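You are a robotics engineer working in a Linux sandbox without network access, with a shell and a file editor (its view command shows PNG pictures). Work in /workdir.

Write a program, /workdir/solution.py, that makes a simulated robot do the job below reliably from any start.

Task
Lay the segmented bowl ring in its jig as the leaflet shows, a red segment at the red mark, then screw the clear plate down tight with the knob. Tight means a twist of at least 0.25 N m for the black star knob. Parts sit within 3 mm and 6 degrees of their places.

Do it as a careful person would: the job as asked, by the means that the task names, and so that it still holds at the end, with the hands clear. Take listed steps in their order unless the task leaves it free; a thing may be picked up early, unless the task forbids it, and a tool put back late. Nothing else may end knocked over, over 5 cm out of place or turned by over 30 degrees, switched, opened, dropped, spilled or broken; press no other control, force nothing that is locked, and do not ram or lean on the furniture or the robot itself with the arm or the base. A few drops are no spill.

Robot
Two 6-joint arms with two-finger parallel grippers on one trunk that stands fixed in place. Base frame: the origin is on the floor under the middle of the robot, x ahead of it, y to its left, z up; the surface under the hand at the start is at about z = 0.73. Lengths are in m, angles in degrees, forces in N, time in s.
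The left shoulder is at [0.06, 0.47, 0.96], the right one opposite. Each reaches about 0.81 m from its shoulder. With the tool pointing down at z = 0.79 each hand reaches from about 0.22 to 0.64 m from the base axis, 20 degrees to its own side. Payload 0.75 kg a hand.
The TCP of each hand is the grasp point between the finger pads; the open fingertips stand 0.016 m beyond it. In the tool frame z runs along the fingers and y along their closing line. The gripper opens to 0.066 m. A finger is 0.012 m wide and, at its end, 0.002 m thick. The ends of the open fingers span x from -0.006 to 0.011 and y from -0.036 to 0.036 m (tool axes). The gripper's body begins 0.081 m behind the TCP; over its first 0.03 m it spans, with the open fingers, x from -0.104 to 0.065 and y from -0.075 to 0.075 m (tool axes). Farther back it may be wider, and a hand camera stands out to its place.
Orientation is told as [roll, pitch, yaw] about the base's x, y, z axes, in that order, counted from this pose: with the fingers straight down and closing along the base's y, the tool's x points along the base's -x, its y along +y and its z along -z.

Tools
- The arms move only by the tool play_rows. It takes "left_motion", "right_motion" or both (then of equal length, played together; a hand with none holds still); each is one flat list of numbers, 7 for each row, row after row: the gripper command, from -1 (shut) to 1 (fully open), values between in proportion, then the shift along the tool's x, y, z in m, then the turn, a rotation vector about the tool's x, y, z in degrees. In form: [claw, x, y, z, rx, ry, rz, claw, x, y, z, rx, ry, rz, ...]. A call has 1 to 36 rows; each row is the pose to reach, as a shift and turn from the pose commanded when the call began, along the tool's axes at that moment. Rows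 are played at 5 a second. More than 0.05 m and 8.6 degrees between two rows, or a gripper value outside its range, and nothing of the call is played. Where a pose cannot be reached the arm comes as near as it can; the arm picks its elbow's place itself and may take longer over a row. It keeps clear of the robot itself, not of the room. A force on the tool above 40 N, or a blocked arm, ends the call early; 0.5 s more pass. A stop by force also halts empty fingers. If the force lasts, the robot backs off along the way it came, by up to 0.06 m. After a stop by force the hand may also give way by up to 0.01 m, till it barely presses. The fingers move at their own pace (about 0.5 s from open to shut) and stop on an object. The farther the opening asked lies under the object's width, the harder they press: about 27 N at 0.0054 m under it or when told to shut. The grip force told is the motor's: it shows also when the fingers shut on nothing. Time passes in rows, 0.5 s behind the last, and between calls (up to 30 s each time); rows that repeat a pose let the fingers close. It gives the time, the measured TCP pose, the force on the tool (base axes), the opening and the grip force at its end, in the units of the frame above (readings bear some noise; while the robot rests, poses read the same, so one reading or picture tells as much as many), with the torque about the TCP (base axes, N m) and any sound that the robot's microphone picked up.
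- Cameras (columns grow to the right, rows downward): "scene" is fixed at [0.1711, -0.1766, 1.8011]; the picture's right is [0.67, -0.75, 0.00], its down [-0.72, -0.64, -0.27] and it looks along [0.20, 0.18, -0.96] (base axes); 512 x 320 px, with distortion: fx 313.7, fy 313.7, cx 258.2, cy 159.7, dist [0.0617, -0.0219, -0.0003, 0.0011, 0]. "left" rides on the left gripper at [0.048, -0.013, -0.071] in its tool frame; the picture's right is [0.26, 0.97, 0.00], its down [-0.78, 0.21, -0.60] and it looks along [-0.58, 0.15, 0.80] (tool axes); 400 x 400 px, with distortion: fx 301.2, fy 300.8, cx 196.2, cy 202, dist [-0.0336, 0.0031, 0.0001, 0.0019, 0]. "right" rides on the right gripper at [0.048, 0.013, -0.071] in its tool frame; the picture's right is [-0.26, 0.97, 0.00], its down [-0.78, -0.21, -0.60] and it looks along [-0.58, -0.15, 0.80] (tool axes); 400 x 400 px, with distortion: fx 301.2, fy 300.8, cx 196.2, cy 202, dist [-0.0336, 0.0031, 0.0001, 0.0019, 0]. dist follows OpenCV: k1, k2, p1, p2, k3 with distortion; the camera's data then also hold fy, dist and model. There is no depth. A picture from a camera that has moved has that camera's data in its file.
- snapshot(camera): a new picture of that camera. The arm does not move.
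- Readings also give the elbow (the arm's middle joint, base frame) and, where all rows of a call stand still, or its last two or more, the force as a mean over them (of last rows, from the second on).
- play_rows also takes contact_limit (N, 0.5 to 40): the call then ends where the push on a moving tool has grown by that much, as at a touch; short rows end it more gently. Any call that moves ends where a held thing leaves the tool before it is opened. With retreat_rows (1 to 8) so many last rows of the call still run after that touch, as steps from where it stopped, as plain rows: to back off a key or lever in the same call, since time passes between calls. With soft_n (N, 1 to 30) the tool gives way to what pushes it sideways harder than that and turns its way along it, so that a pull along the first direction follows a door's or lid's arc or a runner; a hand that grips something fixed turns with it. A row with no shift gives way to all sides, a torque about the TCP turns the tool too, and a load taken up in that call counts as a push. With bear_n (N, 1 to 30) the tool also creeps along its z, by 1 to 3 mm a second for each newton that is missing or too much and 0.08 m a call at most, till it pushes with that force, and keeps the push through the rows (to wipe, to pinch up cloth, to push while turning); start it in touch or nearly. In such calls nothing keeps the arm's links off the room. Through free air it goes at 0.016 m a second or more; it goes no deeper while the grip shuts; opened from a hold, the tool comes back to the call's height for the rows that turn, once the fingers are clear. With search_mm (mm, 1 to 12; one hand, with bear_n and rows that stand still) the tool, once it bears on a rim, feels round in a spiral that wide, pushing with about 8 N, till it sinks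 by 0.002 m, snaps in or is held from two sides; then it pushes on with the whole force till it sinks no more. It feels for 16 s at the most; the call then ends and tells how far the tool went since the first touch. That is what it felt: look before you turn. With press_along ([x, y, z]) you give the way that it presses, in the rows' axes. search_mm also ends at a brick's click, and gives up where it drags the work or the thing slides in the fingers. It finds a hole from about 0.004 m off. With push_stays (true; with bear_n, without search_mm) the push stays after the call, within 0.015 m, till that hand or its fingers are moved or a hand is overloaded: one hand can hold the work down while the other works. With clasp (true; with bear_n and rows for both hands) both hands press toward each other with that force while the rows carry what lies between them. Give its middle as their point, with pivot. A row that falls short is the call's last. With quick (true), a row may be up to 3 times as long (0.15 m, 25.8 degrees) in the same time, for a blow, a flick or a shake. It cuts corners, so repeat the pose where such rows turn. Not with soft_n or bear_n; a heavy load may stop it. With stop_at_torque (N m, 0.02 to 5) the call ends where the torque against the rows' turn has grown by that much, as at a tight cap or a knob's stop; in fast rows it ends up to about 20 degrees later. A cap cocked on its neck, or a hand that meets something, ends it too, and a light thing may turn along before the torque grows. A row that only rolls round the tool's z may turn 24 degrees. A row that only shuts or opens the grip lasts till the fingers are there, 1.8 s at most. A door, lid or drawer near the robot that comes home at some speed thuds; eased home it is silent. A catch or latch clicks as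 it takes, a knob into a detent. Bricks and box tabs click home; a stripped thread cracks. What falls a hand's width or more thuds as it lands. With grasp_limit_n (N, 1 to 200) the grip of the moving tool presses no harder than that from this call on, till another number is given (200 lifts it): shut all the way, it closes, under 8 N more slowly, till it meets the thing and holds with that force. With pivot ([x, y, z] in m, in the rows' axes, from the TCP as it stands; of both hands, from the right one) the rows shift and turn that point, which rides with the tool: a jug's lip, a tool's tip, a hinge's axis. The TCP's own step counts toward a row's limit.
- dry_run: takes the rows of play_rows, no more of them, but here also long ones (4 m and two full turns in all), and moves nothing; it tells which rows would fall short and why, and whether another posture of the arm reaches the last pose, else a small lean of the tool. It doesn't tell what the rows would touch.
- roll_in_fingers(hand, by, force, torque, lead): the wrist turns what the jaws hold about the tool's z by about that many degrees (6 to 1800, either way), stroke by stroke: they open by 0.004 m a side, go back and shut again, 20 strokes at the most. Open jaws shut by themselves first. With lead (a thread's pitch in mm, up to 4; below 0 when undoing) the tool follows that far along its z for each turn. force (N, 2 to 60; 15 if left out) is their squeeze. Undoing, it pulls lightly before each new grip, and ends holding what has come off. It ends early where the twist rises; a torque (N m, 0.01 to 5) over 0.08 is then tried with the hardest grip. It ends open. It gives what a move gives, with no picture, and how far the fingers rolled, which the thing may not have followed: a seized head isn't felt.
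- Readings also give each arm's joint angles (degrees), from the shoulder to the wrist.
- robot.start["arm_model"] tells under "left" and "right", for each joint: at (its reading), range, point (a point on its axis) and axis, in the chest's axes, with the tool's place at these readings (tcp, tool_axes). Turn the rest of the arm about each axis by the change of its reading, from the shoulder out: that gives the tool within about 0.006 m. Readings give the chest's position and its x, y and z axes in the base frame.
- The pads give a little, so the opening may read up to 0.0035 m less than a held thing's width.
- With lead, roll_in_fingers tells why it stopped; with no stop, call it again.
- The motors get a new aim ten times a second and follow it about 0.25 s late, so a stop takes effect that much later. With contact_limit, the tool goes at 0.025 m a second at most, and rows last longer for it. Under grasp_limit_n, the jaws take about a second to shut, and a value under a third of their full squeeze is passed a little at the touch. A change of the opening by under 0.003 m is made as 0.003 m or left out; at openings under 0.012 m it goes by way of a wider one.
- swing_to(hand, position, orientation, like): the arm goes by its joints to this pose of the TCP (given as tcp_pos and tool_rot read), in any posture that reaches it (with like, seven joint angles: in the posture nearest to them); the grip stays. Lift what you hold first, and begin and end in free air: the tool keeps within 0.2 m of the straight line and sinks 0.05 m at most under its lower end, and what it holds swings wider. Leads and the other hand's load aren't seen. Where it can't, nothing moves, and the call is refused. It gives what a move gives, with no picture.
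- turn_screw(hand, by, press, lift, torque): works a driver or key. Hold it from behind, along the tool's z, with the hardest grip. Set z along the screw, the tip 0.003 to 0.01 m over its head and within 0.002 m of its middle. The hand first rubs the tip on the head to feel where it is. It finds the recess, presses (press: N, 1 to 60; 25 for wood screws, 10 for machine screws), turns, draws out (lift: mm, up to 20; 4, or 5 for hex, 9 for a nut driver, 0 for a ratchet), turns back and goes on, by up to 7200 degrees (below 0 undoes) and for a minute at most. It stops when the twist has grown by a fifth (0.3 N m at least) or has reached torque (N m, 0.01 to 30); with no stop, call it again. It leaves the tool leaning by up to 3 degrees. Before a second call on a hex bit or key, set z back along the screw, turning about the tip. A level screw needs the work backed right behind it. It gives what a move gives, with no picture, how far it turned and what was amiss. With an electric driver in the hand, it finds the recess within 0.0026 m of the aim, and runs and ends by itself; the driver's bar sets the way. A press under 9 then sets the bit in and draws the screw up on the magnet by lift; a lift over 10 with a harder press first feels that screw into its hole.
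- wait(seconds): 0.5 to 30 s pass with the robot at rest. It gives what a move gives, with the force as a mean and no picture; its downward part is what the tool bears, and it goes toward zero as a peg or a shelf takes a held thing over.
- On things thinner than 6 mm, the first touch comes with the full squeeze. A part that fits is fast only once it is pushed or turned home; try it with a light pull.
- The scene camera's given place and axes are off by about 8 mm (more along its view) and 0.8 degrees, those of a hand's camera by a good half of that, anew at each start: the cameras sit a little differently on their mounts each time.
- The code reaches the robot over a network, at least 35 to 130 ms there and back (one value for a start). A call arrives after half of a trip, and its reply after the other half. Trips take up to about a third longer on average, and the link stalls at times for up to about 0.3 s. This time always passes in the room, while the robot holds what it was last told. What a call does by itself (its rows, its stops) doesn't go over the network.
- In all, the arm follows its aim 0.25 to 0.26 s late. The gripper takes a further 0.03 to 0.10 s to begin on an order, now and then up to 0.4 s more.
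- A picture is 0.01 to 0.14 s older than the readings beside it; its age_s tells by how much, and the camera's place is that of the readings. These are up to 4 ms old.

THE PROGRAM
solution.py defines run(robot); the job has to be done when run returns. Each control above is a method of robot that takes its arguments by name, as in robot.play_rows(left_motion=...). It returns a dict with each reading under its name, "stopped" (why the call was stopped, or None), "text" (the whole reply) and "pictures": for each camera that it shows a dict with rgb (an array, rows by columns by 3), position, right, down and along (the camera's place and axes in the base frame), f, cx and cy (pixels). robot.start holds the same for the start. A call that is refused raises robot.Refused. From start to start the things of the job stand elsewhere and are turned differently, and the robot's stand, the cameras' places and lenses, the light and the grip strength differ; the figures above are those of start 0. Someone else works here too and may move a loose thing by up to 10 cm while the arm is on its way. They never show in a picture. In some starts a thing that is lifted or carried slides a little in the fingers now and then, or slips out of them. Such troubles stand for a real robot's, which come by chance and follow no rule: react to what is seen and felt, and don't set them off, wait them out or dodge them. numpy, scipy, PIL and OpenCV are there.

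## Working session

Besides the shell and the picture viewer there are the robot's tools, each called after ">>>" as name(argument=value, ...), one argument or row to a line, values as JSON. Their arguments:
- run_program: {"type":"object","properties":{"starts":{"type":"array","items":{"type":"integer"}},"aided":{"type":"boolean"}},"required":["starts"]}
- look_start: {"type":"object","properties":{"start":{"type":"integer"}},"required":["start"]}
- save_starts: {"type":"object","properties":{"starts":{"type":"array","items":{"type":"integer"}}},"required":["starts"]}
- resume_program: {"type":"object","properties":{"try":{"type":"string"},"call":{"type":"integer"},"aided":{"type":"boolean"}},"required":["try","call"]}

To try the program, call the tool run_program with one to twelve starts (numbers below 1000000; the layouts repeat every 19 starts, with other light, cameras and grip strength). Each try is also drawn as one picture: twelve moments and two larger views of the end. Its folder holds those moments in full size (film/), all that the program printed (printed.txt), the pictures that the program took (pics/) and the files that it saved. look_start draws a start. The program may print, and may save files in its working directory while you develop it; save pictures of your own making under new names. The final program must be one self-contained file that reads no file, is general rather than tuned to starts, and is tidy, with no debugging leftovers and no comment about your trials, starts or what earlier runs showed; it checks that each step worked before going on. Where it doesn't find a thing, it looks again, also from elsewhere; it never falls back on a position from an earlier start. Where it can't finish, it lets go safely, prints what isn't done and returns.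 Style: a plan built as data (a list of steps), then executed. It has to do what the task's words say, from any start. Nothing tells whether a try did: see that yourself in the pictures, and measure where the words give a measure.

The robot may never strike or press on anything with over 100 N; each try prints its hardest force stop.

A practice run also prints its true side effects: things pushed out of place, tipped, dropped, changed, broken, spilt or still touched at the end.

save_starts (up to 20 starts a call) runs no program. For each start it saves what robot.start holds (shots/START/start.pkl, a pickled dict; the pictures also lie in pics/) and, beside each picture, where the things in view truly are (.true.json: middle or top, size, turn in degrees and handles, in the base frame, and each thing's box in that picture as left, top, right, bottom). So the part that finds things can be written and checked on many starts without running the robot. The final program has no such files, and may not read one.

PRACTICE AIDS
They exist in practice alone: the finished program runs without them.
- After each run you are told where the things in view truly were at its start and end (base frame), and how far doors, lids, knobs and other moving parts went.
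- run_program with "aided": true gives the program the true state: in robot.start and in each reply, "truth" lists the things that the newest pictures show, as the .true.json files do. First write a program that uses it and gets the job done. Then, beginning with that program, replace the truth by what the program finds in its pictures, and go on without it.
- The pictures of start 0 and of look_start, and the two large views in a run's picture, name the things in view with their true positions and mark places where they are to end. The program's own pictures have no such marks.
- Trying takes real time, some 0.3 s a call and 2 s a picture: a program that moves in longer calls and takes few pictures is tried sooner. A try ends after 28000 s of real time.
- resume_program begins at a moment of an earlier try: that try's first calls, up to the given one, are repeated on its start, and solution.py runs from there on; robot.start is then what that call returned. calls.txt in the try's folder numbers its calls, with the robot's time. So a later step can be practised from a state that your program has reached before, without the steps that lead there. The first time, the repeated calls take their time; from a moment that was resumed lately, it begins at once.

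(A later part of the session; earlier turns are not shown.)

```bash
cd /workdir; cat src/10_geometry.py src/20_vision.py
```

```text
"""Lay the segmented ring in its jig and clamp it with the clear plate and the star knob.

All places are kept in the jig's frame: origin on the bench under the stud, z up, the red
mark on -x. Each arm is calibrated against the jig with its own camera. Poses are 4x4
matrices, lengths metres and angles radians.
"""
from dataclasses import dataclass
from functools import cache
from itertools import combinations, product

import cv2
import numpy as np
from scipy.ndimage import gaussian_filter1d, maximum_filter, maximum_filter1d, minimum_filter1d
from scipy.optimize import least_squares
from scipy.spatial import ConvexHull
from scipy.spatial.transform import Rotation

DEG = np.pi / 180
MM = 0.001
UP = np.array([0.0, 0.0, 1.0])

# The kit.
BENCH_Z = 0.73
BOARD_HALF, BOARD_TOP, RIM_TOP = 104.7 * MM, 15 * MM, 21 * MM
DISC, RIM_INNER, RIM_OUTER, CHAMFER = 48.5 * MM, 75.5 * MM, 85.1 * MM, 1.5 * MM
MARK = np.array([[-86.5, 0, 15], [-102, 10.5, 15], [-102, -10.5, 15]]) * MM
STUD_RADIUS, STUD_TOP = 4 * MM, 71.3 * MM
SEG_LONG, SEG_SHORT, SEG_WIDTH, SEG_HEIGHT = 39.7 * MM, 25.8 * MM, 26 * MM, 22 * MM
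RING_RADIUS, RING_TOP = (DISC + RIM_INNER) / 2, BOARD_TOP + SEG_HEIGHT
PLATE_RADIUS, SHEET, HUB_RADIUS, HUB_TOP = 76.5 * MM, 4 * MM, 19 * MM, 24 * MM
KNOB_RADIUS, KNOB_LOBE, KNOB_NECK, KNOB_HEIGHT = 18.9 * MM, 1.85 * MM, 11 * MM, 24 * MM


class Trouble(Exception):
    """A step did not work out."""


class Stopped(Trouble):
    """The robot ended a motion early."""


# ---------------------------------------------------------------- geometry

def pose(rotation=None, position=(0, 0, 0)):
    out = np.eye(4)
    if rotation is not None:
        out[:3, :3] = rotation
    out[:3, 3] = position
    return out


def shift(x, y, z):
    return pose(position=(x, y, z))


def turn(axis, angle):
    """Rotation about the x, y or z axis (0, 1 or 2)."""
    i, j = (axis + 1) % 3, (axis + 2) % 3
    out = np.eye(4)
    out[i, i] = out[j, j] = np.cos(angle)
    out[j, i] = np.sin(angle)
    out[i, j] = -out[j, i]
    return out


def inverse(frame):
    return pose(frame[:3, :3].T, -frame[:3, :3].T @ frame[:3, 3])


def carry(frame, points):
    return np.asarray(points) @ frame[:3, :3].T + frame[:3, 3]


def nudged(frame, step):
    """The frame turned about its origin by step[:3] and shifted by step[3:], in outer axes."""
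    return pose(cv2.Rodrigues(np.array(step[:3], float))[0] @ frame[:3, :3], frame[:3, 3] + step[3:])


def gap(target, frame):
    """The step that nudges frame onto target."""
    spin = Rotation.from_matrix(target[:3, :3] @ frame[:3, :3].T).as_rotvec()
    return np.r_[spin, target[:3, 3] - frame[:3, 3]]


def raised(frame, height):
    return shift(0, 0, height) @ frame


def heading(frame):
    return np.arctan2(frame[1, 0], frame[0, 0])


def wrap(angle, period=2 * np.pi):
    return (angle + period / 2) % period - period / 2


def unit(vectors):
    return vectors / (np.linalg.norm(vectors, axis=-1, keepdims=True) + 1e-12)


def spread(angle, length):
    """Covariance of a step, from its deviations in angle and in length (one or three each)."""
    return np.diag(np.r_[np.broadcast_to(angle, 3), np.broadcast_to(length, 3)] ** 2)


def polygon(apothem, z, sides=12):
    angles = (np.arange(sides) - 0.5) * 2 * np.pi / sides
    radius = apothem / np.cos(np.pi / sides)
    return np.c_[radius * np.cos(angles), radius * np.sin(angles), np.full(sides, z)]


def star(radius, lobe, z, count):
    """Points round a circle, or round five lobes that stand out from it."""
    angles = np.arange(count) * 2 * np.pi / count
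    radii = radius + lobe * np.cos(5 * angles)
    return np.c_[radii * np.cos(angles), radii * np.sin(angles), np.full(count, z)]


def along(lines, count, margin=0.12):
    """Points and unit tangents spread over straight lines, given as pairs of ends."""
    lines = np.asarray(lines, float).reshape(-1, 2, 3)
    share = np.linspace(margin, 1 - margin, count)[None, :, None]
    points = lines[:, :1] * (1 - share) + lines[:, 1:] * share
    return points.reshape(-1, 3), np.repeat(unit(lines[:, 1] - lines[:, 0]), count, axis=0)


def loop(corners):
    return np.stack([corners, np.roll(corners, -1, axis=0)], axis=1)


class Solid:
    """A convex body, for telling what is hidden and what would collide."""

    def __init__(self, corners, planes=None):
        self.corners = np.asarray(corners, float)
        self.planes = np.unique(ConvexHull(self.corners).equations.round(7), axis=0) if planes is None else planes

    def at(self, frame):
        normals = self.planes[:, :3] @ frame[:3, :3].T
        return Solid(carry(frame, self.corners), np.c_[normals, self.planes[:, 3] - normals @ frame[:3, 3]])

    def distance(self, points):
        return (points @ self.planes[:, :3].T + self.planes[:, 3]).max(axis=-1)

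    def hides(self, eye, points, margin):
        """Which lines of sight from eye to points pass through the body, grown by margin."""
        outside = self.planes[:, :3] @ eye + self.planes[:, 3] - margin
        rate = (points - eye) @ self.planes[:, :3].T
        crossing = -outside / np.where(abs(rate) < 1e-12, 1e-12, rate)
        enter = np.where(rate < 0, crossing, 0).max(axis=1)
        leave = np.where(rate >= 0, crossing, 1).min(axis=1)
        return np.maximum(enter, 0) < np.minimum(leave, 1)


def prism(apothem, low, high, sides=12):
    return Solid(np.r_[polygon(apothem, low, sides), polygon(apothem, high, sides)])


def block(xs, ys, zs):
    return Solid(np.array(list(product(xs, ys, zs))) * MM)


# A segment's frame is at its middle, with y toward its short face.
TRAPEZOID = np.array([[-SEG_LONG, -SEG_WIDTH], [SEG_LONG, -SEG_WIDTH],
                      [SEG_SHORT, SEG_WIDTH], [-SEG_SHORT, SEG_WIDTH]]) / 2
SEGMENT = Solid([[*corner, z * SEG_HEIGHT / 2] for z in (-1, 1) for corner in TRAPEZOID])
SEGMENT_FACES = [(3, 2, 1, 0), (4, 5, 6, 7), (0, 1, 5, 4), (1, 2, 6, 5), (2, 3, 7, 6), (3, 0, 4, 7)]
BOARD = prism(BOARD_HALF, 0, BOARD_TOP, 4)
RIM = prism(RIM_OUTER, 0, RIM_TOP)
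STUD = prism(STUD_RADIUS, RIM_TOP, STUD_TOP, 8)

# The frames of plate and knob are in the middle of their undersides; a lobe of the knob lies on x.
PLATE = [prism(PLATE_RADIUS, 0, SHEET, 24), prism(HUB_RADIUS, 0, HUB_TOP, 16)]
KNOB = [Solid(np.r_[star(KNOB_RADIUS, KNOB_LOBE, 0, 20), star(KNOB_RADIUS, KNOB_LOBE, KNOB_HEIGHT, 20)])]

# One finger in the tool's frame, with y counted outward from the face that grips.
FINGER = np.array([[-1.4, 0.2, 16.1], [8.1, 0.2, 16.1], [8.1, 2.2, 16.1], [-1.4, 2.2, 16.1],
                   [-24.6, 6.5, -46], [20.6, 6.5, -46], [20.6, 29.5, -46], [-24.6, 29.5, -46]]) * MM
KNUCKLE = block((-24, 21), (6.5, 29), (-62, -38)).corners
FINGERTIP = np.array([3.3, 0, 16]) * MM


def both_fingers(points, opening):
    return [(points + [0, opening / 2, 0]) * [1, side, 1] for side in (-1, 1)]


def slot_pose(slot):
    """Where the segment of a slot belongs; slots count from the red mark."""
    return turn(2, np.pi + slot * 30 * DEG) @ shift(RING_RADIUS, 0, BOARD_TOP + SEG_HEIGHT / 2) @ turn(2, np.pi / 2)


# ---------------------------------------------------------------- pictures

def camera_pose(picture):
    axes = np.array([picture["right"], picture["down"], picture["along"]], float).T
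    return pose(Rotation.from_matrix(axes).as_matrix(), picture["position"])


class View:
    """A picture with its lens, its camera's pose and the fingers that stand in it."""

    def __init__(self, picture, frame, bench_hue=None):
        self.picture, self.rgb = picture, np.asarray(picture["rgb"], np.float32)
        self.focal = np.array([picture["f"], picture.get("fy", picture["f"])])
        self.middle = np.array([picture["cx"], picture["cy"]])
        self.lens = np.array(picture.get("dist", np.zeros(5)), float)
        self.frame, self.bench_hue = frame, bench_hue
        self.covered = np.zeros(self.rgb.shape[:2], np.uint8)

    @property
    def eye(self):
        return self.frame[:3, 3]

    def project(self, points):
        local = (np.asarray(points) - self.eye) @ self.frame[:3, :3]
        depth = np.maximum(local[..., 2], 2 * MM)
        x, y = local[..., 0] / depth, local[..., 1] / depth
        k1, k2, p1, p2, k3 = self.lens
        r2 = np.minimum(x * x + y * y, 1.5)
        radial = 1 + r2 * (k1 + r2 * (k2 + r2 * k3))
        return np.stack([x * radial + 2 * p1 * x * y + p2 * (r2 + 2 * x * x),
                         y * radial + 2 * p2 * x * y + p1 * (r2 + 2 * y * y)], -1) * self.focal + self.middle

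    def outline(self, corners):
        """The pixels that a convex body covers."""
        mask = np.zeros_like(self.covered)
        pixels = np.clip(self.project(corners), -5000, 5000)
        cv2.fillConvexPoly(mask, cv2.convexHull(np.round(pixels).astype(np.int32)), 1)
        return mask

    def cover_fingers(self, tool, opening, margin):
        for corners in both_fingers(FINGER, opening) + both_fingers(KNUCKLE, opening):
            self.covered |= self.outline(carry(tool, corners))
        self.covered = cv2.dilate(self.covered, cv2.getStructuringElement(cv2.MORPH_ELLIPSE, (2 * margin + 1,) * 2))

    def shows(self, points, blockers=()):
        """Which points lie in the picture and behind neither a finger nor a blocker."""
        pixels = np.round(self.project(points)).astype(int)
        limit = np.array(self.covered.shape[::-1]) - 4
        seen = ((pixels >= 3) & (pixels <= limit)).all(axis=-1) & ((points - self.eye) @ self.frame[:3, 2] > 0.02)
        pixels = np.clip(pixels, 0, limit)
        seen &= self.covered[pixels[..., 1], pixels[..., 0]] == 0
        for solid in blockers:
            seen &= ~solid.hides(self.eye, points, 0.7 * MM)
        return seen

    def sample(self, pixels):
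        pixels = np.clip(pixels, -10, 5000).astype(np.float32)
        return cv2.remap(self.rgb, pixels[..., 0], pixels[..., 1], cv2.INTER_LINEAR, borderMode=cv2.BORDER_REPLICATE)

    def colour(self, points, blockers=()):
        """Median colour at those of the points that show, or None."""
        points = points[self.shows(points, blockers)]
        return np.median(self.sample(self.project(points)[None])[0], axis=0) if len(points) >= 4 else None

    def from_above(self, centre, half, z, step):
        """The picture laid on a level plane: grid points, their colours, and which of them show."""
        ticks = np.arange(-half, half + step / 2, step)
        grid = np.stack(np.broadcast_arrays(centre[0] + ticks[:, None], centre[1] + ticks, z), -1)
        return grid, self.sample(self.project(grid)), self.shows(grid)


def warmth(colour):
    return np.log((colour[..., 0] + 4) / (colour[..., 1] + 4))


def contrast(slope, colour):
    """Strength of a colour step: against the local brightness, with changes of hue counted extra."""
    hue = slope - colour * (slope.sum(-1, keepdims=True) / (colour.sum(-1, keepdims=True) + 1))
    return (np.linalg.norm(slope, axis=-1) + 2 * np.linalg.norm(hue, axis=-1)) / (colour.mean(-1) + 30)


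def find_edges(view, points, tangents, falls, reach):
    """Look across each projected edge point for a colour step.

    falls gives for each point the colour weights that drop toward the edge's right hand side,
    seen along its tangent; zeros accept any step. Returns pixels, normals and which were found.
    """
    pixels = view.project(points)
    lengthwise = unit(view.project(points + tangents * 0.2 * MM) - pixels)
    normals = np.c_[-lengthwise[:, 1], lengthwise[:, 0]]
    offsets = np.arange(-reach - 2.5, reach + 2.6, 0.5)
    line = pixels[:, None] + normals[:, None] * offsets[:, None]
    profile = sum(view.sample(line + lengthwise[:, None] * k) for k in (-2, -1, 0, 1, 2)) / 5
    slope = gaussian_filter1d(profile, 1.7, axis=1, order=1, mode="nearest") * 4
    signed = -2 * np.einsum("nsc,nc->ns", slope, falls) / (profile.mean(axis=(1, 2))[:, None] + 30)
    level = gaussian_filter1d(profile, 6, axis=1, mode="nearest")
    strength = np.where(falls.any(axis=1)[:, None], signed, contrast(slope, level))[:, 4:-4]
    offsets = offsets[4:-4]
    peaks = (strength[:, 1:-1] >= strength[:, :-2]) & (strength[:, 1:-1] > strength[:, 2:]) & (strength[:, 1:-1] > 0.11)
    merit = np.sqrt(np.maximum(strength[:, 1:-1], 0)) * np.exp(-0.5 * (offsets[1:-1] / reach) ** 2) * peaks
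    best = merit.argmax(axis=1) + 1
    before, top, after = (strength[np.arange(len(points)), best + k] for k in (-1, 0, 1))
    fine = np.clip(0.5 * (before - after) / np.minimum(before - 2 * top + after, -1e-9), -1, 1)
    return pixels + normals * (offsets[best] + 0.5 * fine)[:, None], normals, peaks.any(axis=1)


@dataclass
class Fit:
    frame: np.ndarray
    covariance: np.ndarray
    hits: int
    share: float


def fit_body(view, edges_of, guess, prior, reaches, blockers=()):
    """Pose of a known body from its edges in a picture, starting from a guess with covariance prior.

    edges_of(eye) gives points, tangents and falls, all in the body's frame.
    """
    frame, stiffness = guess, np.linalg.inv(prior)
    for reach in reaches:
        local, tangents, falls = edges_of(carry(inverse(frame), view.eye))
        seen = view.shows(carry(frame, local), blockers)
        if seen.sum() < 8:
            return Fit(guess, prior, 0, 0.0)
        pixels, normals, found = find_edges(view, carry(frame, local[seen]), tangents[seen] @ frame[:3, :3].T,
                                            falls[seen], reach)
        local, pixels, normals = local[seen][found], pixels[found], normals[found]
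        for scale in (reach / 2, reach / 3, reach / 4, reach / 4):
            points = carry(frame, local)
            projected = view.project(points)
            misses = ((pixels - projected) * normals).sum(axis=1)
            rates = np.stack([((view.project(points + axis * 1e-5) - projected) * normals).sum(axis=1) / 1e-5
                              for axis in np.eye(3)], axis=1)
            jacobian = np.c_[np.cross(points - frame[:3, 3], rates), rates]
            weights = 1 / (1 + (misses / scale) ** 2) ** 2 / (2 * scale) ** 2
            information = jacobian.T * weights @ jacobian + stiffness
            pull = jacobian.T @ (weights * misses) + stiffness @ gap(guess, frame)
            frame = nudged(frame, np.linalg.solve(information, pull))
    hits = int((abs(misses) < 0.9).sum())
    return Fit(frame, np.linalg.inv(information), hits, hits / seen.sum())


def edge_set(*groups):
    """Join (points, tangents, fall) groups."""
    return (np.concatenate([g[0] for g in groups]), np.concatenate([g[1] for g in groups]),
            np.concatenate([np.tile(np.array(g[2], float), (len(g[0]), 1)) for g in groups]))


ANY, RED, GREEN, BLUE = (0, 0, 0), (1, 0, 0), (0, 1, 0), (0, 0, 1)


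def jig_edges(eye):
    disc, tangents = along(loop(polygon(DISC, RIM_TOP - CHAMFER)), 6)
    sight = eye - disc
    far = (sight * np.cross(tangents, UP)).sum(axis=1) < -0.8 * sight[:, 2]
    disc[far] = along(loop(polygon(DISC - CHAMFER, RIM_TOP)), 6)[0][far]
    return edge_set((*along(loop(polygon(RIM_OUTER, RIM_TOP + 0.2 * MM)), 10), BLUE),
                    (*along(loop(polygon(BOARD_HALF, BOARD_TOP, 4)), 40, 0.03), RED),
                    (disc, tangents, BLUE), (*along(loop(MARK[::-1]), 4, 0.25), GREEN))


def facing(corners, faces, eye):
    return [face for face in faces
            if unit(np.cross(corners[face[1]] - corners[face[0]], corners[face[2]] - corners[face[1]]))
            @ unit(eye - corners[face[0]]) > 0.08]


def segment_edges(eye):
    pairs = {tuple(sorted(pair)) for face in facing(SEGMENT.corners, SEGMENT_FACES, eye) for pair in loop(face)}
    return edge_set((*along(SEGMENT.corners[np.array(sorted(pairs))], 13), ANY))


def curve(corners):
    return along(loop(corners), 1, 0.5)


def plate_edges(eye):
    return edge_set((*curve(star(HUB_RADIUS - 0.7 * MM, 0, HUB_TOP, 72)), ANY),
                    (*curve(star(4.6 * MM, 0, HUB_TOP, 20)[::-1]), GREEN))


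def knob_edges(eye):
    """The outline of the head's top: past its bevel on the near side, at the bevel's ridge on the far side."""
    points, tangents = curve(star(KNOB_RADIUS, KNOB_LOBE, KNOB_HEIGHT - 1.5 * MM, 80))
    sight = eye - points
    far = (sight * np.cross(tangents, UP)).sum(axis=1) < -0.8 * sight[:, 2]
    points[far] = curve(star(KNOB_RADIUS - 1.2 * MM, KNOB_LOBE, KNOB_HEIGHT, 80))[0][far]
    return edge_set((points, tangents, ANY))


def finger_edges(opening):
    """The outline of the open fingers against whatever lies behind them."""
    def edges_of(eye):
        groups = []
        for corners, order in zip(both_fingers(FINGER, opening), (1, -1)):
            faces = [face[::order] for face in SEGMENT_FACES]
            pairs = {tuple(pair) for face in facing(corners, faces, eye) for pair in loop(face)}
            for a, b in sorted(pair for pair in pairs if pair[::-1] not in pairs and min(pair) < 4):
                groups.append((*along(corners[[b, a]], 5 if max(a, b) < 4 else 30, 0.05), GREEN))
        return edge_set(*groups)
    return edges_of


# ---------------------------------------------------------------- finding things

def spot_jig(view, centre, half, z):
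    """Rough pose of the jig from its white disc and rim and its red mark, with a score; z is the bench's height."""
    step = 2 * MM
    grid, colours, seen = view.from_above(centre, half, z + RIM_TOP, step)
    light = np.log(cv2.GaussianBlur(colours, (0, 0), 0.6) + 4)
    blueness = np.clip(2 * light[..., 2] - light[..., 0] - light[..., 1], -2, 2)
    radius = np.hypot(*np.mgrid[-51:52, -51:52]) * step

    def ring_mean(image, inner, outer):
        ring = ((radius >= inner) & (radius < outer)).astype(np.float32)
        total, count = (cv2.filter2D(part.astype(np.float32), -1, ring, borderType=cv2.BORDER_CONSTANT)
                        for part in (image * seen, seen))
        return np.where(count > 0.35 * ring.sum(), total / np.maximum(count, 1), np.nan)

    bands = [(0.015, DISC), (DISC + 0.004, RIM_INNER - 0.002), (RIM_INNER + 0.002, RIM_OUTER + 0.001), (0.09, 0.102)]
    disc, channel, rim, board = (ring_mean(blueness + 0.5 * light[..., 2], *band) for band in bands)
    score = np.nan_to_num(np.minimum(disc, rim) - np.maximum(channel, board), nan=-1)
    peak = np.unravel_index(score.argmax(), score.shape)
    offsets = grid[..., :2] - grid[peak][:2]
    redness = cv2.GaussianBlur(warmth(colours) * seen * (colours[..., 0] > 60), (0, 0), 1.5)
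    redness *= abs(np.linalg.norm(offsets, axis=-1) - 0.097) < 0.01
    mark = np.unravel_index(redness.argmax(), redness.shape)
    frame = shift(*grid[peak][:2], z) @ turn(2, np.arctan2(-offsets[mark][1], -offsets[mark][0]))
    return frame, score[peak], redness[mark] > 0.55


def hue(colour):
    light = np.log(colour + 4)
    return light[..., ::2] - light[..., 1:2]


def bench_hue(view):
    """The bench's hue in a picture that shows much of it: that of the greenest share."""
    smooth = cv2.blur(view.rgb, (7, 7))
    colours = smooth[(view.covered == 0) & (smooth[..., 1] > 35)]
    return np.median(hue(colours[warmth(colours) <= np.percentile(warmth(colours), 25)]), axis=0)


def like_bench(view, colours):
    return (np.linalg.norm(hue(colours) - view.bench_hue, axis=-1) < 0.09) & (colours[..., 1] > 25)


def within(outline, *shares):
    """Points on copies of an outline that are scaled about its middle."""
    middle, points = outline.mean(axis=0), along(loop(outline), max(16 // len(outline), 1))[0]
    return np.concatenate([middle + (points - middle) * share for share in shares])


def tell_segment(view, top, blockers):
    """'red', 'dark' or 'pale' by the colour within the outline top, or None if that is no wood."""
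    inside, around = view.colour(within(top, 0.3, 0.7), blockers), view.colour(within(top, 2.1, 2.6), blockers)
    if inside is None or around is None or warmth(inside) - view.bench_hue[0] < 0.16:
        return None
    if warmth(inside) - view.bench_hue[0] > 0.85:
        return "red"
    return "dark" if inside[1] < 0.85 * around[1] else "pale"


def tell_plate(view, top, blockers):
    hole, steel = view.colour(within(top, 0.08, 0.15), blockers), view.colour(within(top, 0.5, 0.8), blockers)
    plain = hole is not None and steel is not None and warmth(steel) - view.bench_hue[0] < 0.45
    return "plate" if plain and hole[1] < 0.7 * steel[1] else None


def tell_knob(view, top, blockers):
    inside, around = view.colour(within(top, 0.3, 0.7), blockers), view.colour(within(top, 1.5, 1.9), blockers)
    plain = inside is not None and around is not None and 0.05 < warmth(inside) - view.bench_hue[0] < 0.42
    return "knob" if plain and inside[1] < 1.1 * around[1] else None


@dataclass(eq=False)
class Model:
    """A kind of part as it rests on a level surface: its pose over the origin, and how it shows."""
    shape: list
    rest: np.ndarray
    top: np.ndarray
    period: float
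    edges_of: object
    tell: object


def resting_segment(rest):
    corners = carry(rest, SEGMENT.corners)
    top = max(SEGMENT_FACES, key=lambda face: corners[list(face), 2].mean())
    return Model([SEGMENT], raised(rest, -corners[:, 2].min()), SEGMENT.corners[list(top)], 360 * DEG, segment_edges, tell_segment)


UPRIGHT = resting_segment(np.eye(4))
FLAT_PLATE = Model(PLATE, np.eye(4), star(HUB_RADIUS - 0.7 * MM, 0, HUB_TOP, 16), DEG, plate_edges, tell_plate)
STANDING_KNOB = Model(KNOB, np.eye(4), star(KNOB_RADIUS, KNOB_LOBE, KNOB_HEIGHT - MM, 20), 72 * DEG, knob_edges, tell_knob)


def match_outline(view, centre, half, outline, period):
    """Places and headings where a level outline shows best, as (score, x, y, heading)."""
    step = 1.25 * MM
    grid, colours, seen = view.from_above(centre, half, outline[:, 2].mean(), step)
    colours = cv2.GaussianBlur(colours, (0, 0), 0.8)
    level = cv2.GaussianBlur(colours, (0, 0), 2)
    slopes = np.gradient(colours, axis=(0, 1))
    inner = cv2.erode(seen.astype(np.uint8), np.ones((3, 3))) > 0
    sharp = [np.minimum(contrast(slopes[0] * np.cos(a) + slopes[1] * np.sin(a), level), 3) for a in np.arange(24) * 7.5 * DEG]
    sharp = [cv2.dilate(np.where(inner, np.clip((sharp[k] - sharp[k - 12]) / 0.2, 0, 1), 0.3).astype(np.float32),
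                        np.ones((2, 2))) for k in range(24)]
    best, best_heading = np.zeros((2, *seen.shape), np.float32)
    for angle in np.arange(0, period - 1e-6, 7.5 * DEG):
        points, tangents = along(loop(carry(turn(2, angle), outline)), 20 // len(outline), 0.12 if len(outline) < 8 else 0.5)
        across = np.round(np.arctan2(-tangents[:, 0], tangents[:, 1]) / (7.5 * DEG)).astype(int) % 24
        votes = np.array([np.roll(sharp[k], -np.round(p[:2] / step).astype(int), (0, 1)) for p, k in zip(points, across)])
        sides = votes.reshape(4, -1, *seen.shape).mean(axis=1)
        score = 0.7 * sides.mean(axis=0) + 0.3 * sides.min(axis=0)
        best_heading[score > best] = angle
        best = np.maximum(best, score)
    peaks = np.argwhere((best == maximum_filter(best, 9)) & (best > 0.45) & seen)
    return sorted(((best[i, j], *grid[i, j, :2], best_heading[i, j]) for i, j in peaks), reverse=True)


def find_parts(view, centre, half, model, floor=0.0, blockers=()):
    """Parts that rest as in model at the height floor, as (fit, kind)."""
    rest = raised(model.rest, floor)
    prior = spread((0.5 * DEG, 0.5 * DEG, 10 * DEG), (4 * MM, 4 * MM, 1.5 * MM))
    found = []
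    for _, x, y, angle in match_outline(view, centre, half, carry(rest, model.top), model.period)[:40]:
        guess = shift(x, y, 0) @ turn(2, angle) @ rest
        if model.tell(view, carry(guess, model.top), blockers):
            reach = max(4, round(2.5 * MM * view.focal[0] / np.linalg.norm(guess[:3, 3] - view.eye)))
            fit = fit_body(view, model.edges_of, guess, prior, (reach, 3, 2), blockers)
            kind = model.tell(view, carry(fit.frame, model.top), blockers)
            if kind and fit.hits >= 40 and fit.share > 0.66:
                found.append((fit, kind))
    return found
```

```bash
cd /workdir; cat src/30_kinematics.py src/40_bench.py src/50_arm.py
```

```text
# ---------------------------------------------------------------- kinematics

SHOULDERS = {"left": np.array([0.06, 0.47, 0.96]), "right": np.array([0.06, -0.47, 0.96])}
JOINT_SENSE = {"left": np.array([-1, 1, 1, -1, 1, -1]), "right": np.ones(6)}
UPPER_ARM, FOREARM, HAND = np.array([0.06, 0, 0.3]), 0.3, 0.2
JOINT_LOW = np.array([-170, -95, 24, -120, 14, -172]) * DEG
JOINT_HIGH = np.array([170, 68.5, 170, 120, 123, 172]) * DEG
SPARE = np.array([3, 1.2, 7, 20, 7, 2.5]) * DEG
DOWN = turn(1, np.pi)


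def forward(side, q):
    """Tool pose in the base frame for six joint angles."""
    return (shift(*SHOULDERS[side]) @ turn(2, q[0]) @ turn(1, q[1]) @ shift(*UPPER_ARM) @ turn(1, q[2])
            @ shift(0, 0, FOREARM) @ turn(2, q[3]) @ turn(1, q[4]) @ turn(2, q[5]) @ shift(0, 0, HAND))


def backward(side, tool):
    """Joint angles, elbow up, for a tool pose in the base frame; stretched out where it is too far."""
    wrist = carry(tool, [0, 0, -HAND]) - SHOULDERS[side]
    upper, crank, span = np.linalg.norm(UPPER_ARM), np.arctan2(UPPER_ARM[0], UPPER_ARM[2]), np.linalg.norm(wrist)

    def corner(a, b, opposite):
        return np.arccos(np.clip((a * a + b * b - opposite * opposite) / (2 * a * b), -1, 1))

    swing = np.arctan2(wrist[1], wrist[0])
    shoulder = np.arctan2(np.hypot(*wrist[:2]), wrist[2]) - corner(upper, span, FOREARM) - crank
    elbow = np.pi - corner(upper, FOREARM, span) + crank
    rest = (turn(2, swing) @ turn(1, shoulder + elbow)).T[:3, :3] @ tool[:3, :3]
    return np.array([swing, shoulder, elbow, np.arctan2(rest[1, 2], rest[0, 2]),
                     np.arccos(np.clip(rest[2, 2], -1, 1)), np.arctan2(rest[2, 1], -rest[2, 0])])


def within_limits(q, spare=0):
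    return bool(((q >= JOINT_LOW - spare) & (q <= JOINT_HIGH + spare)).all())


def read_tool(side, reply):
    angles = Rotation.from_euler("xyz", reply[side + "_tool_rot"], degrees=True)
    return pose(angles.as_matrix(), reply[side + "_tcp_pos"]) @ DOWN


class Calibration:
    """Where an arm's tool and camera truly are in the jig's frame, given its joint readings.

    The unknowns are the jig's x, y, z and heading, the zero errors of joints 2 to 6 (that of
    joint 1 is part of the jig's pose) and the camera's error on its mount.
    """
    DOUBT = np.r_[0.05, 0.05, 5 * MM, 0.3, np.array([0.5, 0.5, 3.5, 2.5, 2.5]) * DEG, [0.5 * DEG] * 3, [5 * MM] * 3]
    SCATTER = spread(0.12 * DEG, 0.5 * MM)

    def __init__(self, side, mount, jig):
        self.side, self.told_mount = side, mount
        self.guess = np.r_[jig[:3, 3], heading(jig), np.zeros(11)]
        self.sightings, self.fingers = [], []
        self.adopt(self.guess)

    def adopt(self, values):
        self.values = values
        self.jig = shift(*values[:3]) @ turn(2, values[3])
        self.zero = np.r_[0, values[4:9]]
        self.mount = nudged(self.told_mount, values[9:])

    def tool(self, q):
        return inverse(self.jig) @ forward(self.side, q + self.zero)

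    def joints(self, tool):
        return backward(self.side, self.jig @ tool) - self.zero

    def add_sighting(self, q, fit, camera):
        """Take in a fit of the jig, made with the camera assumed at camera."""
        seen = inverse(fit.frame) @ camera
        lever = np.eye(6)
        lever[3:, :3] = np.cross(seen[:3, 3], np.eye(3))
        self.sightings.append((q, seen, self.whitener(lever @ fit.covariance @ lever.T + self.SCATTER)))

    def add_fingers(self, fit):
        """Take in a fit of the fingers, made in the tool's frame with the camera as told."""
        self.fingers.append((fit.frame, self.whitener(fit.covariance + spread(0.3 * DEG, 0.3 * MM))))

    @staticmethod
    def whitener(covariance):
        return np.linalg.inv(np.linalg.cholesky(covariance))

    def solve(self):
        def misses(values):
            self.adopt(values)
            parts = [weight @ gap(seen, self.tool(q) @ self.mount) for q, seen, weight in self.sightings]
            parts += [weight @ gap(seen, self.told_mount @ inverse(self.mount)) for seen, weight in self.fingers]
            return np.concatenate(parts + [(values - self.guess) / self.DOUBT])

        result = least_squares(misses, self.values, loss="soft_l1", f_scale=2.0, x_scale=self.DOUBT, max_nfev=12)
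        self.adopt(result.x)



# ---------------------------------------------------------------- the bench

STOCK = {"red": 3, "dark": 3, "pale": 6, "plate": 1, "knob": 1}


@dataclass(eq=False)
class Thing:
    """A part of the kit: loose on the bench, in a hand, or fitted in the jig."""
    kind: str
    model: Model
    frame: np.ndarray
    state: str = "loose"

    @property
    def solids(self):
        return [solid.at(self.frame) for solid in self.model.shape]

    @property
    def place(self):
        return self.frame[:3, 3]


class Bench:
    """What is known of the bench: the parts on it, where it is bare, and how high things stand."""
    CELL, CORNER, SHAPE = 2 * MM, np.array([-0.7, -0.9]), (600, 900)
    LEAFLET_SLOPE, LEAFLET_HEIGHT = 1.45, 0.28

    def __init__(self):
        self.things = []
        self.grid = np.moveaxis(np.indices(self.SHAPE), 0, -1) * self.CELL + self.CORNER
        self.bare = np.zeros(self.SHAPE, bool)

    @classmethod
    def cells(cls, points):
        index = np.clip(np.round((points[..., :2] - cls.CORNER) / cls.CELL), 0, np.array(cls.SHAPE) - 1).astype(int)
        return index[..., 0], index[..., 1]

    def loose(self, kind=None):
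        return [thing for thing in self.things if thing.state == "loose" and kind in (None, thing.kind)]

    def missing(self):
        kinds = [thing.kind for thing in self.things]
        return [kind for kind, count in STOCK.items() if kinds.count(kind) < count]

    def solids(self, *left_out):
        return [solid for thing in self.things if thing.state != "held" and thing not in left_out
                for solid in thing.solids]

    def mark_bare(self, view):
        points = np.dstack([self.grid, np.zeros(self.SHAPE)])
        bare = like_bench(view, cv2.blur(view.sample(view.project(points)), (3, 3)))
        bare &= view.shows(points) & (np.linalg.norm(points - view.eye, axis=-1) < 1.6 * view.eye[2])
        self.bare |= cv2.morphologyEx(bare.astype(np.uint8), cv2.MORPH_OPEN, np.ones((7, 7))) > 0

    def take_stock(self, view, centre, half, models):
        """Bring the loose parts up to date from a picture. Returns those that it shows."""
        clearance, shown = self.terrain(0, *self.loose()), []
        found = [(*item, model) for model in models for item in find_parts(view, centre, half, model, 0, [BOARD])]
        for fit, kind, model in sorted(found, key=lambda item: -item[0].share):
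            place = fit.frame[:3, 3]
            if clearance(place[None]) < -8 * MM or any(np.linalg.norm(place - thing.place) < 22 * MM for thing in shown):
                continue
            thing = next((thing for thing in self.loose(kind) if np.linalg.norm(place - thing.place) < 22 * MM), None)
            if thing is None:
                thing = Thing(kind, model, fit.frame)
                self.things.append(thing)
            thing.model, thing.frame = model, fit.frame
            shown.append(thing)
            self.bare |= np.linalg.norm(self.grid - place[:2], axis=-1) < 32 * MM
        for thing in self.loose():
            colour = view.colour(within(carry(thing.frame, thing.model.top), 0.3, 0.7))
            replaced = any(np.linalg.norm(other.place - thing.place) < 22 * MM for other in shown)
            if thing not in shown and (replaced or colour is not None and like_bench(view, colour)):
                self.things.remove(thing)
        return shown

    def free_spots(self, near, radius, *left_out):
        """Places on bare bench with room for a thing of that radius, the nearest first."""
        room = cv2.distanceTransform(self.bare.astype(np.uint8), cv2.DIST_L2, 5) * self.CELL
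        spots = np.r_[[near[:2]], self.grid[::12, ::12].reshape(-1, 2)]
        clearance = self.terrain(radius + 18 * MM, *left_out)
        spots = [spot for spot in spots[room[self.cells(spots)] > radius + 4 * MM] if clearance(np.r_[spot, 0][None]) == 0]
        return sorted(spots, key=lambda spot: np.linalg.norm(spot - near[:2]))

    def leaflet(self):
        """Heights behind the last bare bench, where the leaflet leans back."""
        x, y = self.grid[:, 0, 0], self.grid[0, :, 1]
        foot = minimum_filter1d(np.where(self.bare, x[:, None], 0.07).max(axis=0), 31)
        foot = np.maximum(foot, np.where(abs(y) < BOARD_HALF + 0.04, BOARD_HALF, 0.07))
        return np.clip((x[:, None] - foot) * self.LEAFLET_SLOPE, 0, self.LEAFLET_HEIGHT) * (abs(y) < 0.36)

    def terrain(self, margin, *left_out, floor=0.0):
        """A function that tells how far points stay above everything, all grown sideways by margin."""
        heights = np.zeros(self.SHAPE, np.float32)
        for solid in sorted([BOARD, RIM, STUD, *self.solids(*left_out)], key=lambda solid: solid.corners[:, 2].max()):
            corners = np.stack(self.cells(solid.corners)[::-1], -1).astype(np.int32)
            cv2.fillConvexPoly(heights, cv2.convexHull(corners), float(solid.corners[:, 2].max()))
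        size = 2 * round(margin / self.CELL) + 1
        heights = cv2.dilate(np.maximum(heights, self.leaflet()).clip(floor), cv2.getStructuringElement(cv2.MORPH_ELLIPSE, (size, size)))
        return lambda points: (points[:, 2] - heights[self.cells(points)]).min()


# ---------------------------------------------------------------- the arms

def cloud(corners, pitch):
    """Points spread along all lines between the corners of a body."""
    lines = corners[np.array(list(combinations(range(len(corners)), 2)))]
    points = along(lines, int(np.ptp(corners, axis=0).max() / pitch) + 2, 0)[0]
    return points[np.unique(np.round(points / (pitch / 2)), axis=0, return_index=True)[1]]


FINGER_POINTS = np.r_[FINGER, cloud(FINGER, 5 * MM), KNUCKLE]
BODY_POINTS = np.concatenate([cloud(block(*spans).corners, 14 * MM) for spans in [
    ((-30, 30), (-78, 78), (-115, -78)), ((25, 72), (-35, 35), (-110, -60)),
    ((-112, -30), (-30, 30), (-135, -93)), ((-45, 45), (-45, 45), (-240, -115))]])
WIDE_OPEN, SHUT = 66 * MM, 0.0
HEADROOM = 0.46


@cache
def hand_points(opening):
    return np.concatenate([*both_fingers(FINGER_POINTS, opening), BODY_POINTS])


def rates(function, q):
    """How the pose that function gives changes with each joint."""
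    here = function(q)
    return np.stack([gap(function(q + step), here) / 1e-5 for step in np.eye(6) * 1e-5], axis=1)


class Arm:
    """One arm with its gripper and camera.

    Friction leaves each joint short of its command, by an amount that depends on the way it last
    moved. The arm learns these lags as it goes and adds them to its commands.
    """
    ONSET = np.array([0.15, 0.05, 0.5, 1, 1, 1]) * DEG
    LEARNING = np.array([0.3, 0.6, 0.25, 0.15, 0.15, 0.15])

    def __init__(self, robot, side, bench):
        self.robot, self.side, self.bench = robot, side, bench
        self.read(robot.start)
        self.command, self.in_step, self.jaws = self.q, False, WIDE_OPEN
        self.lag = np.array([[0.14, 3.0, 0.7, 0.3, 0.25, 0.3], [-0.17, 0.3, -0.05, -0.3, -0.3, -0.3]]) * DEG
        self.thing, self.in_hand, self.bench_hue = None, None, None
        mount = inverse(read_tool(side, robot.start)) @ camera_pose(robot.start["pictures"][side])
        self.cal = Calibration(side, mount, shift(0.45, 0, BENCH_Z))

    @property
    def tool(self):
        return self.cal.tool(self.q)

    def fused(self, q, doubt, tool):
        """Joint angles refined by a reading of the tool's pose, which has more digits."""
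        weight = 1 / np.r_[[0.05 * DEG] * 3, [0.1 * MM] * 3]
        slopes = rates(lambda q: forward(self.side, q), q) * weight[:, None]
        pull = slopes.T @ (weight * gap(tool, forward(self.side, q)))
        return q + np.linalg.solve(slopes.T @ slopes + np.eye(6) / doubt ** 2, pull)

    def read(self, reply):
        q = np.delete(reply[self.side + "_joint angles"], 2) * DEG * JOINT_SENSE[self.side]
        self.q = self.fused(q, 0.1 * DEG, read_tool(self.side, reply))
        self.opening = reply[self.side + "_grip_width"]
        self.reply = reply

    def look(self):
        picture = self.robot.snapshot(camera=self.side)["pictures"][self.side]
        self.q = self.fused(self.q, 0.1 * DEG, camera_pose(picture) @ inverse(self.cal.told_mount))
        view = View(picture, self.tool @ self.cal.mount, self.bench_hue)
        view.cover_fingers(self.tool, self.opening, 4 if self.cal.sightings else 20)
        return view

    def points(self):
        """Points on the hand and on what it holds, in the tool's frame."""
        load = [carry(self.in_hand, cloud(solid.corners, 10 * MM)) for solid in self.thing.model.shape] if self.thing else []
        return np.concatenate([hand_points(round(max(self.opening, self.jaws), 3)), *load])

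    def reaches(self, tool, spare=0):
        return within_limits(self.cal.joints(tool), spare) and carry(tool, [0, 0, -HAND])[2] < HEADROOM

    def wrist_reach(self, q):
        return np.linalg.norm((carry(forward(self.side, q), [0, 0, -HAND]) - SHOULDERS[self.side])[:2])

    def lag_scale(self, q):
        """The shoulder's lag grows with the load on it."""
        return np.array([1, max(self.wrist_reach(q), 0.3) / 0.55, 1, 1, 1, 1])

    def swing(self, q):
        """Go to q by the joints; this also brings the robot's command in step with ours."""
        tool = forward(self.side, q)
        self.read(self.robot.swing_to(
            hand=self.side, position=tool[:3, 3].tolist(),
            orientation=Rotation.from_matrix((tool @ DOWN)[:3, :3]).as_euler("xyz", degrees=True).tolist(),
            like=np.insert(q * JOINT_SENSE[self.side] / DEG, 2, 0).tolist()))
        self.command, self.in_step = q, True

    def play(self, commands, **options):
        """Play joint commands as rows."""
        queue, last = [], self.command
        for command in commands:
            step = abs(gap(forward(self.side, command), forward(self.side, last)))
            count = int(max(np.linalg.norm(step[:3]) / (7.5 * DEG), np.linalg.norm(step[3:]) / 0.043)) + 1
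            queue += list(np.linspace(last, command, count + 1)[1:])
            last = command
        while queue:
            batch, queue = queue[:36], queue[36:]
            origin = inverse(forward(self.side, self.command))
            steps = [gap(origin @ forward(self.side, command), np.eye(4)) for command in batch]
            rows = [[2 * self.jaws / WIDE_OPEN - 1, *step[3:], *step[:3] / DEG] for step in steps]
            self.read(self.robot.play_rows(**{self.side + "_motion": np.ravel(rows).tolist()}, **options))
            self.command = batch[-1]
            stop = self.reply["stopped"] or next((key for key in self.reply if "out of reach" in key or "would meet" in key), None)
            if stop:
                self.command, self.in_step = self.q, False
                raise Stopped(f"the {self.side} arm stopped: {stop}")

    def follow(self, path, free=True, **options):
        """Lead the joints along path. Unless the way is free, nothing is learnt from where they end."""
        commands, at, way = [], self.q, np.zeros(6)
        for q in path:
            way, at = np.clip(way + (q - at) / self.ONSET, -1, 1), q
            shares = np.array([1 - way, 1 + way]) / 2
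            commands.append(q - (shares * self.lag).sum(axis=0) * self.lag_scale(q))
        self.play(commands + commands[-1:], **options)
        if free:
            surprise = np.clip((self.q - at) / self.lag_scale(at), -DEG, DEG)
            self.lag += self.LEARNING * surprise * shares / (shares ** 2).sum(axis=0)

    def move(self, target, **options):
        """Go straight to target."""
        start = self.tool
        step = gap(target, start)
        count = int(max(np.linalg.norm(step[3:]) / (12 * MM), np.linalg.norm(step[:3]) / (4 * DEG))) + 1
        path = [self.cal.joints(nudged(start, step * share)) for share in np.linspace(0, 1, count + 1)[1:]]
        self.follow([np.clip(q, JOINT_LOW - SPARE, JOINT_HIGH + SPARE) for q in path], **options)

    def offset_joints(self, q, offset):
        """Joint angles that shift the fingertips by offset from where q has them, with the wrist as in q."""
        def tip(q):
            return self.cal.tool(q) @ shift(*FINGERTIP)

        goal, q = tip(q)[:3, 3] + offset, q.copy()
        for _ in range(3):
            q[:3] += np.linalg.solve(rates(tip, q)[3:, :3], goal - tip(q)[:3, 3])
        return np.clip(q, JOINT_LOW - SPARE, JOINT_HIGH + SPARE)

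    def glide(self, target, *offsets, **options):
        """Go through offsets from target. The wrist, whose play is the worst, keeps the angles it has at target."""
        final, path = np.clip(self.cal.joints(target), JOINT_LOW - SPARE, JOINT_HIGH + SPARE), [self.q]
        for offset in offsets:
            q = self.offset_joints(final, offset)
            count = int(np.linalg.norm(gap(self.cal.tool(q), self.cal.tool(path[-1]))[3:]) / (6 * MM)) + 1
            path += list(np.linspace(path[-1], q, count + 1)[1:])
        self.follow(path[1:], **options)

    def rise(self, height):
        """Go straight up, out of touch with things."""
        self.follow([self.offset_joints(self.q, UP * share * height) for share in (0.1, 0.25, 0.5, 0.75, 1)])

    def travel(self, goal):
        """Go to the joint angles goal, lifting the arm over whatever is in the way."""
        clearance, points = self.bench.terrain(14 * MM, floor=HUB_TOP), self.points()
        margin = 12 * MM if len(self.cal.sightings) > 3 else 60 * MM
        if not self.in_step:
            self.swing(self.command)
        way = gap(self.cal.tool(goal), self.tool)
        count = int(max(abs(goal - self.q).max() / (5.5 * DEG), np.linalg.norm(way[3:]) / 0.025)) + 2
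        path = self.q + (goal - self.q) * (0.5 - 0.5 * np.cos(np.linspace(0, np.pi, count + 2)))[:, None]
        lifts = np.zeros(len(path))
        for k, q in enumerate(path):
            while lifts[k] < 40 * DEG and clearance(carry(self.cal.tool(q - [0, lifts[k], 0, 0, 0, 0]), points)) < margin:
                lifts[k] += 0.5 * DEG
        path[:, 1] -= maximum_filter1d(lifts, 3)
        self.follow([*path, goal])

    def grip(self, opening):
        self.jaws = opening
        self.play([self.command] * 3)

    def park(self):
        goal = backward(self.side, shift(0.28, SHOULDERS[self.side][1], 0.99) @ DOWN)
        if abs(goal - self.q).max() > 8 * DEG:
            self.travel(goal) if self.in_step or self.cal.sightings else self.swing(goal)

    def vantages(self, point, distance):
        """Joint angles from which the camera looks at point, each with how far it is from a close, steep view."""
        sight = unit(self.cal.mount[:3, :3] @ [0, -0.1, 1])
        clearance, points = self.bench.terrain(14 * MM), self.points()
        for yaw, lean, farther in product(np.arange(0, 360, 12) * DEG, np.arange(-18, 43, 12) * DEG, (1, 1.35)):
            attitude = turn(2, yaw) @ turn(1, lean) @ DOWN
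            tool = shift(*point) @ attitude @ shift(*(-distance * farther * sight - self.cal.mount[:3, 3]))
            if self.reaches(tool) and clearance(carry(tool, points)) > 25 * MM:
                yield self.cal.joints(tool), np.arccos(-carry(attitude, sight)[2]) + farther - 1
```

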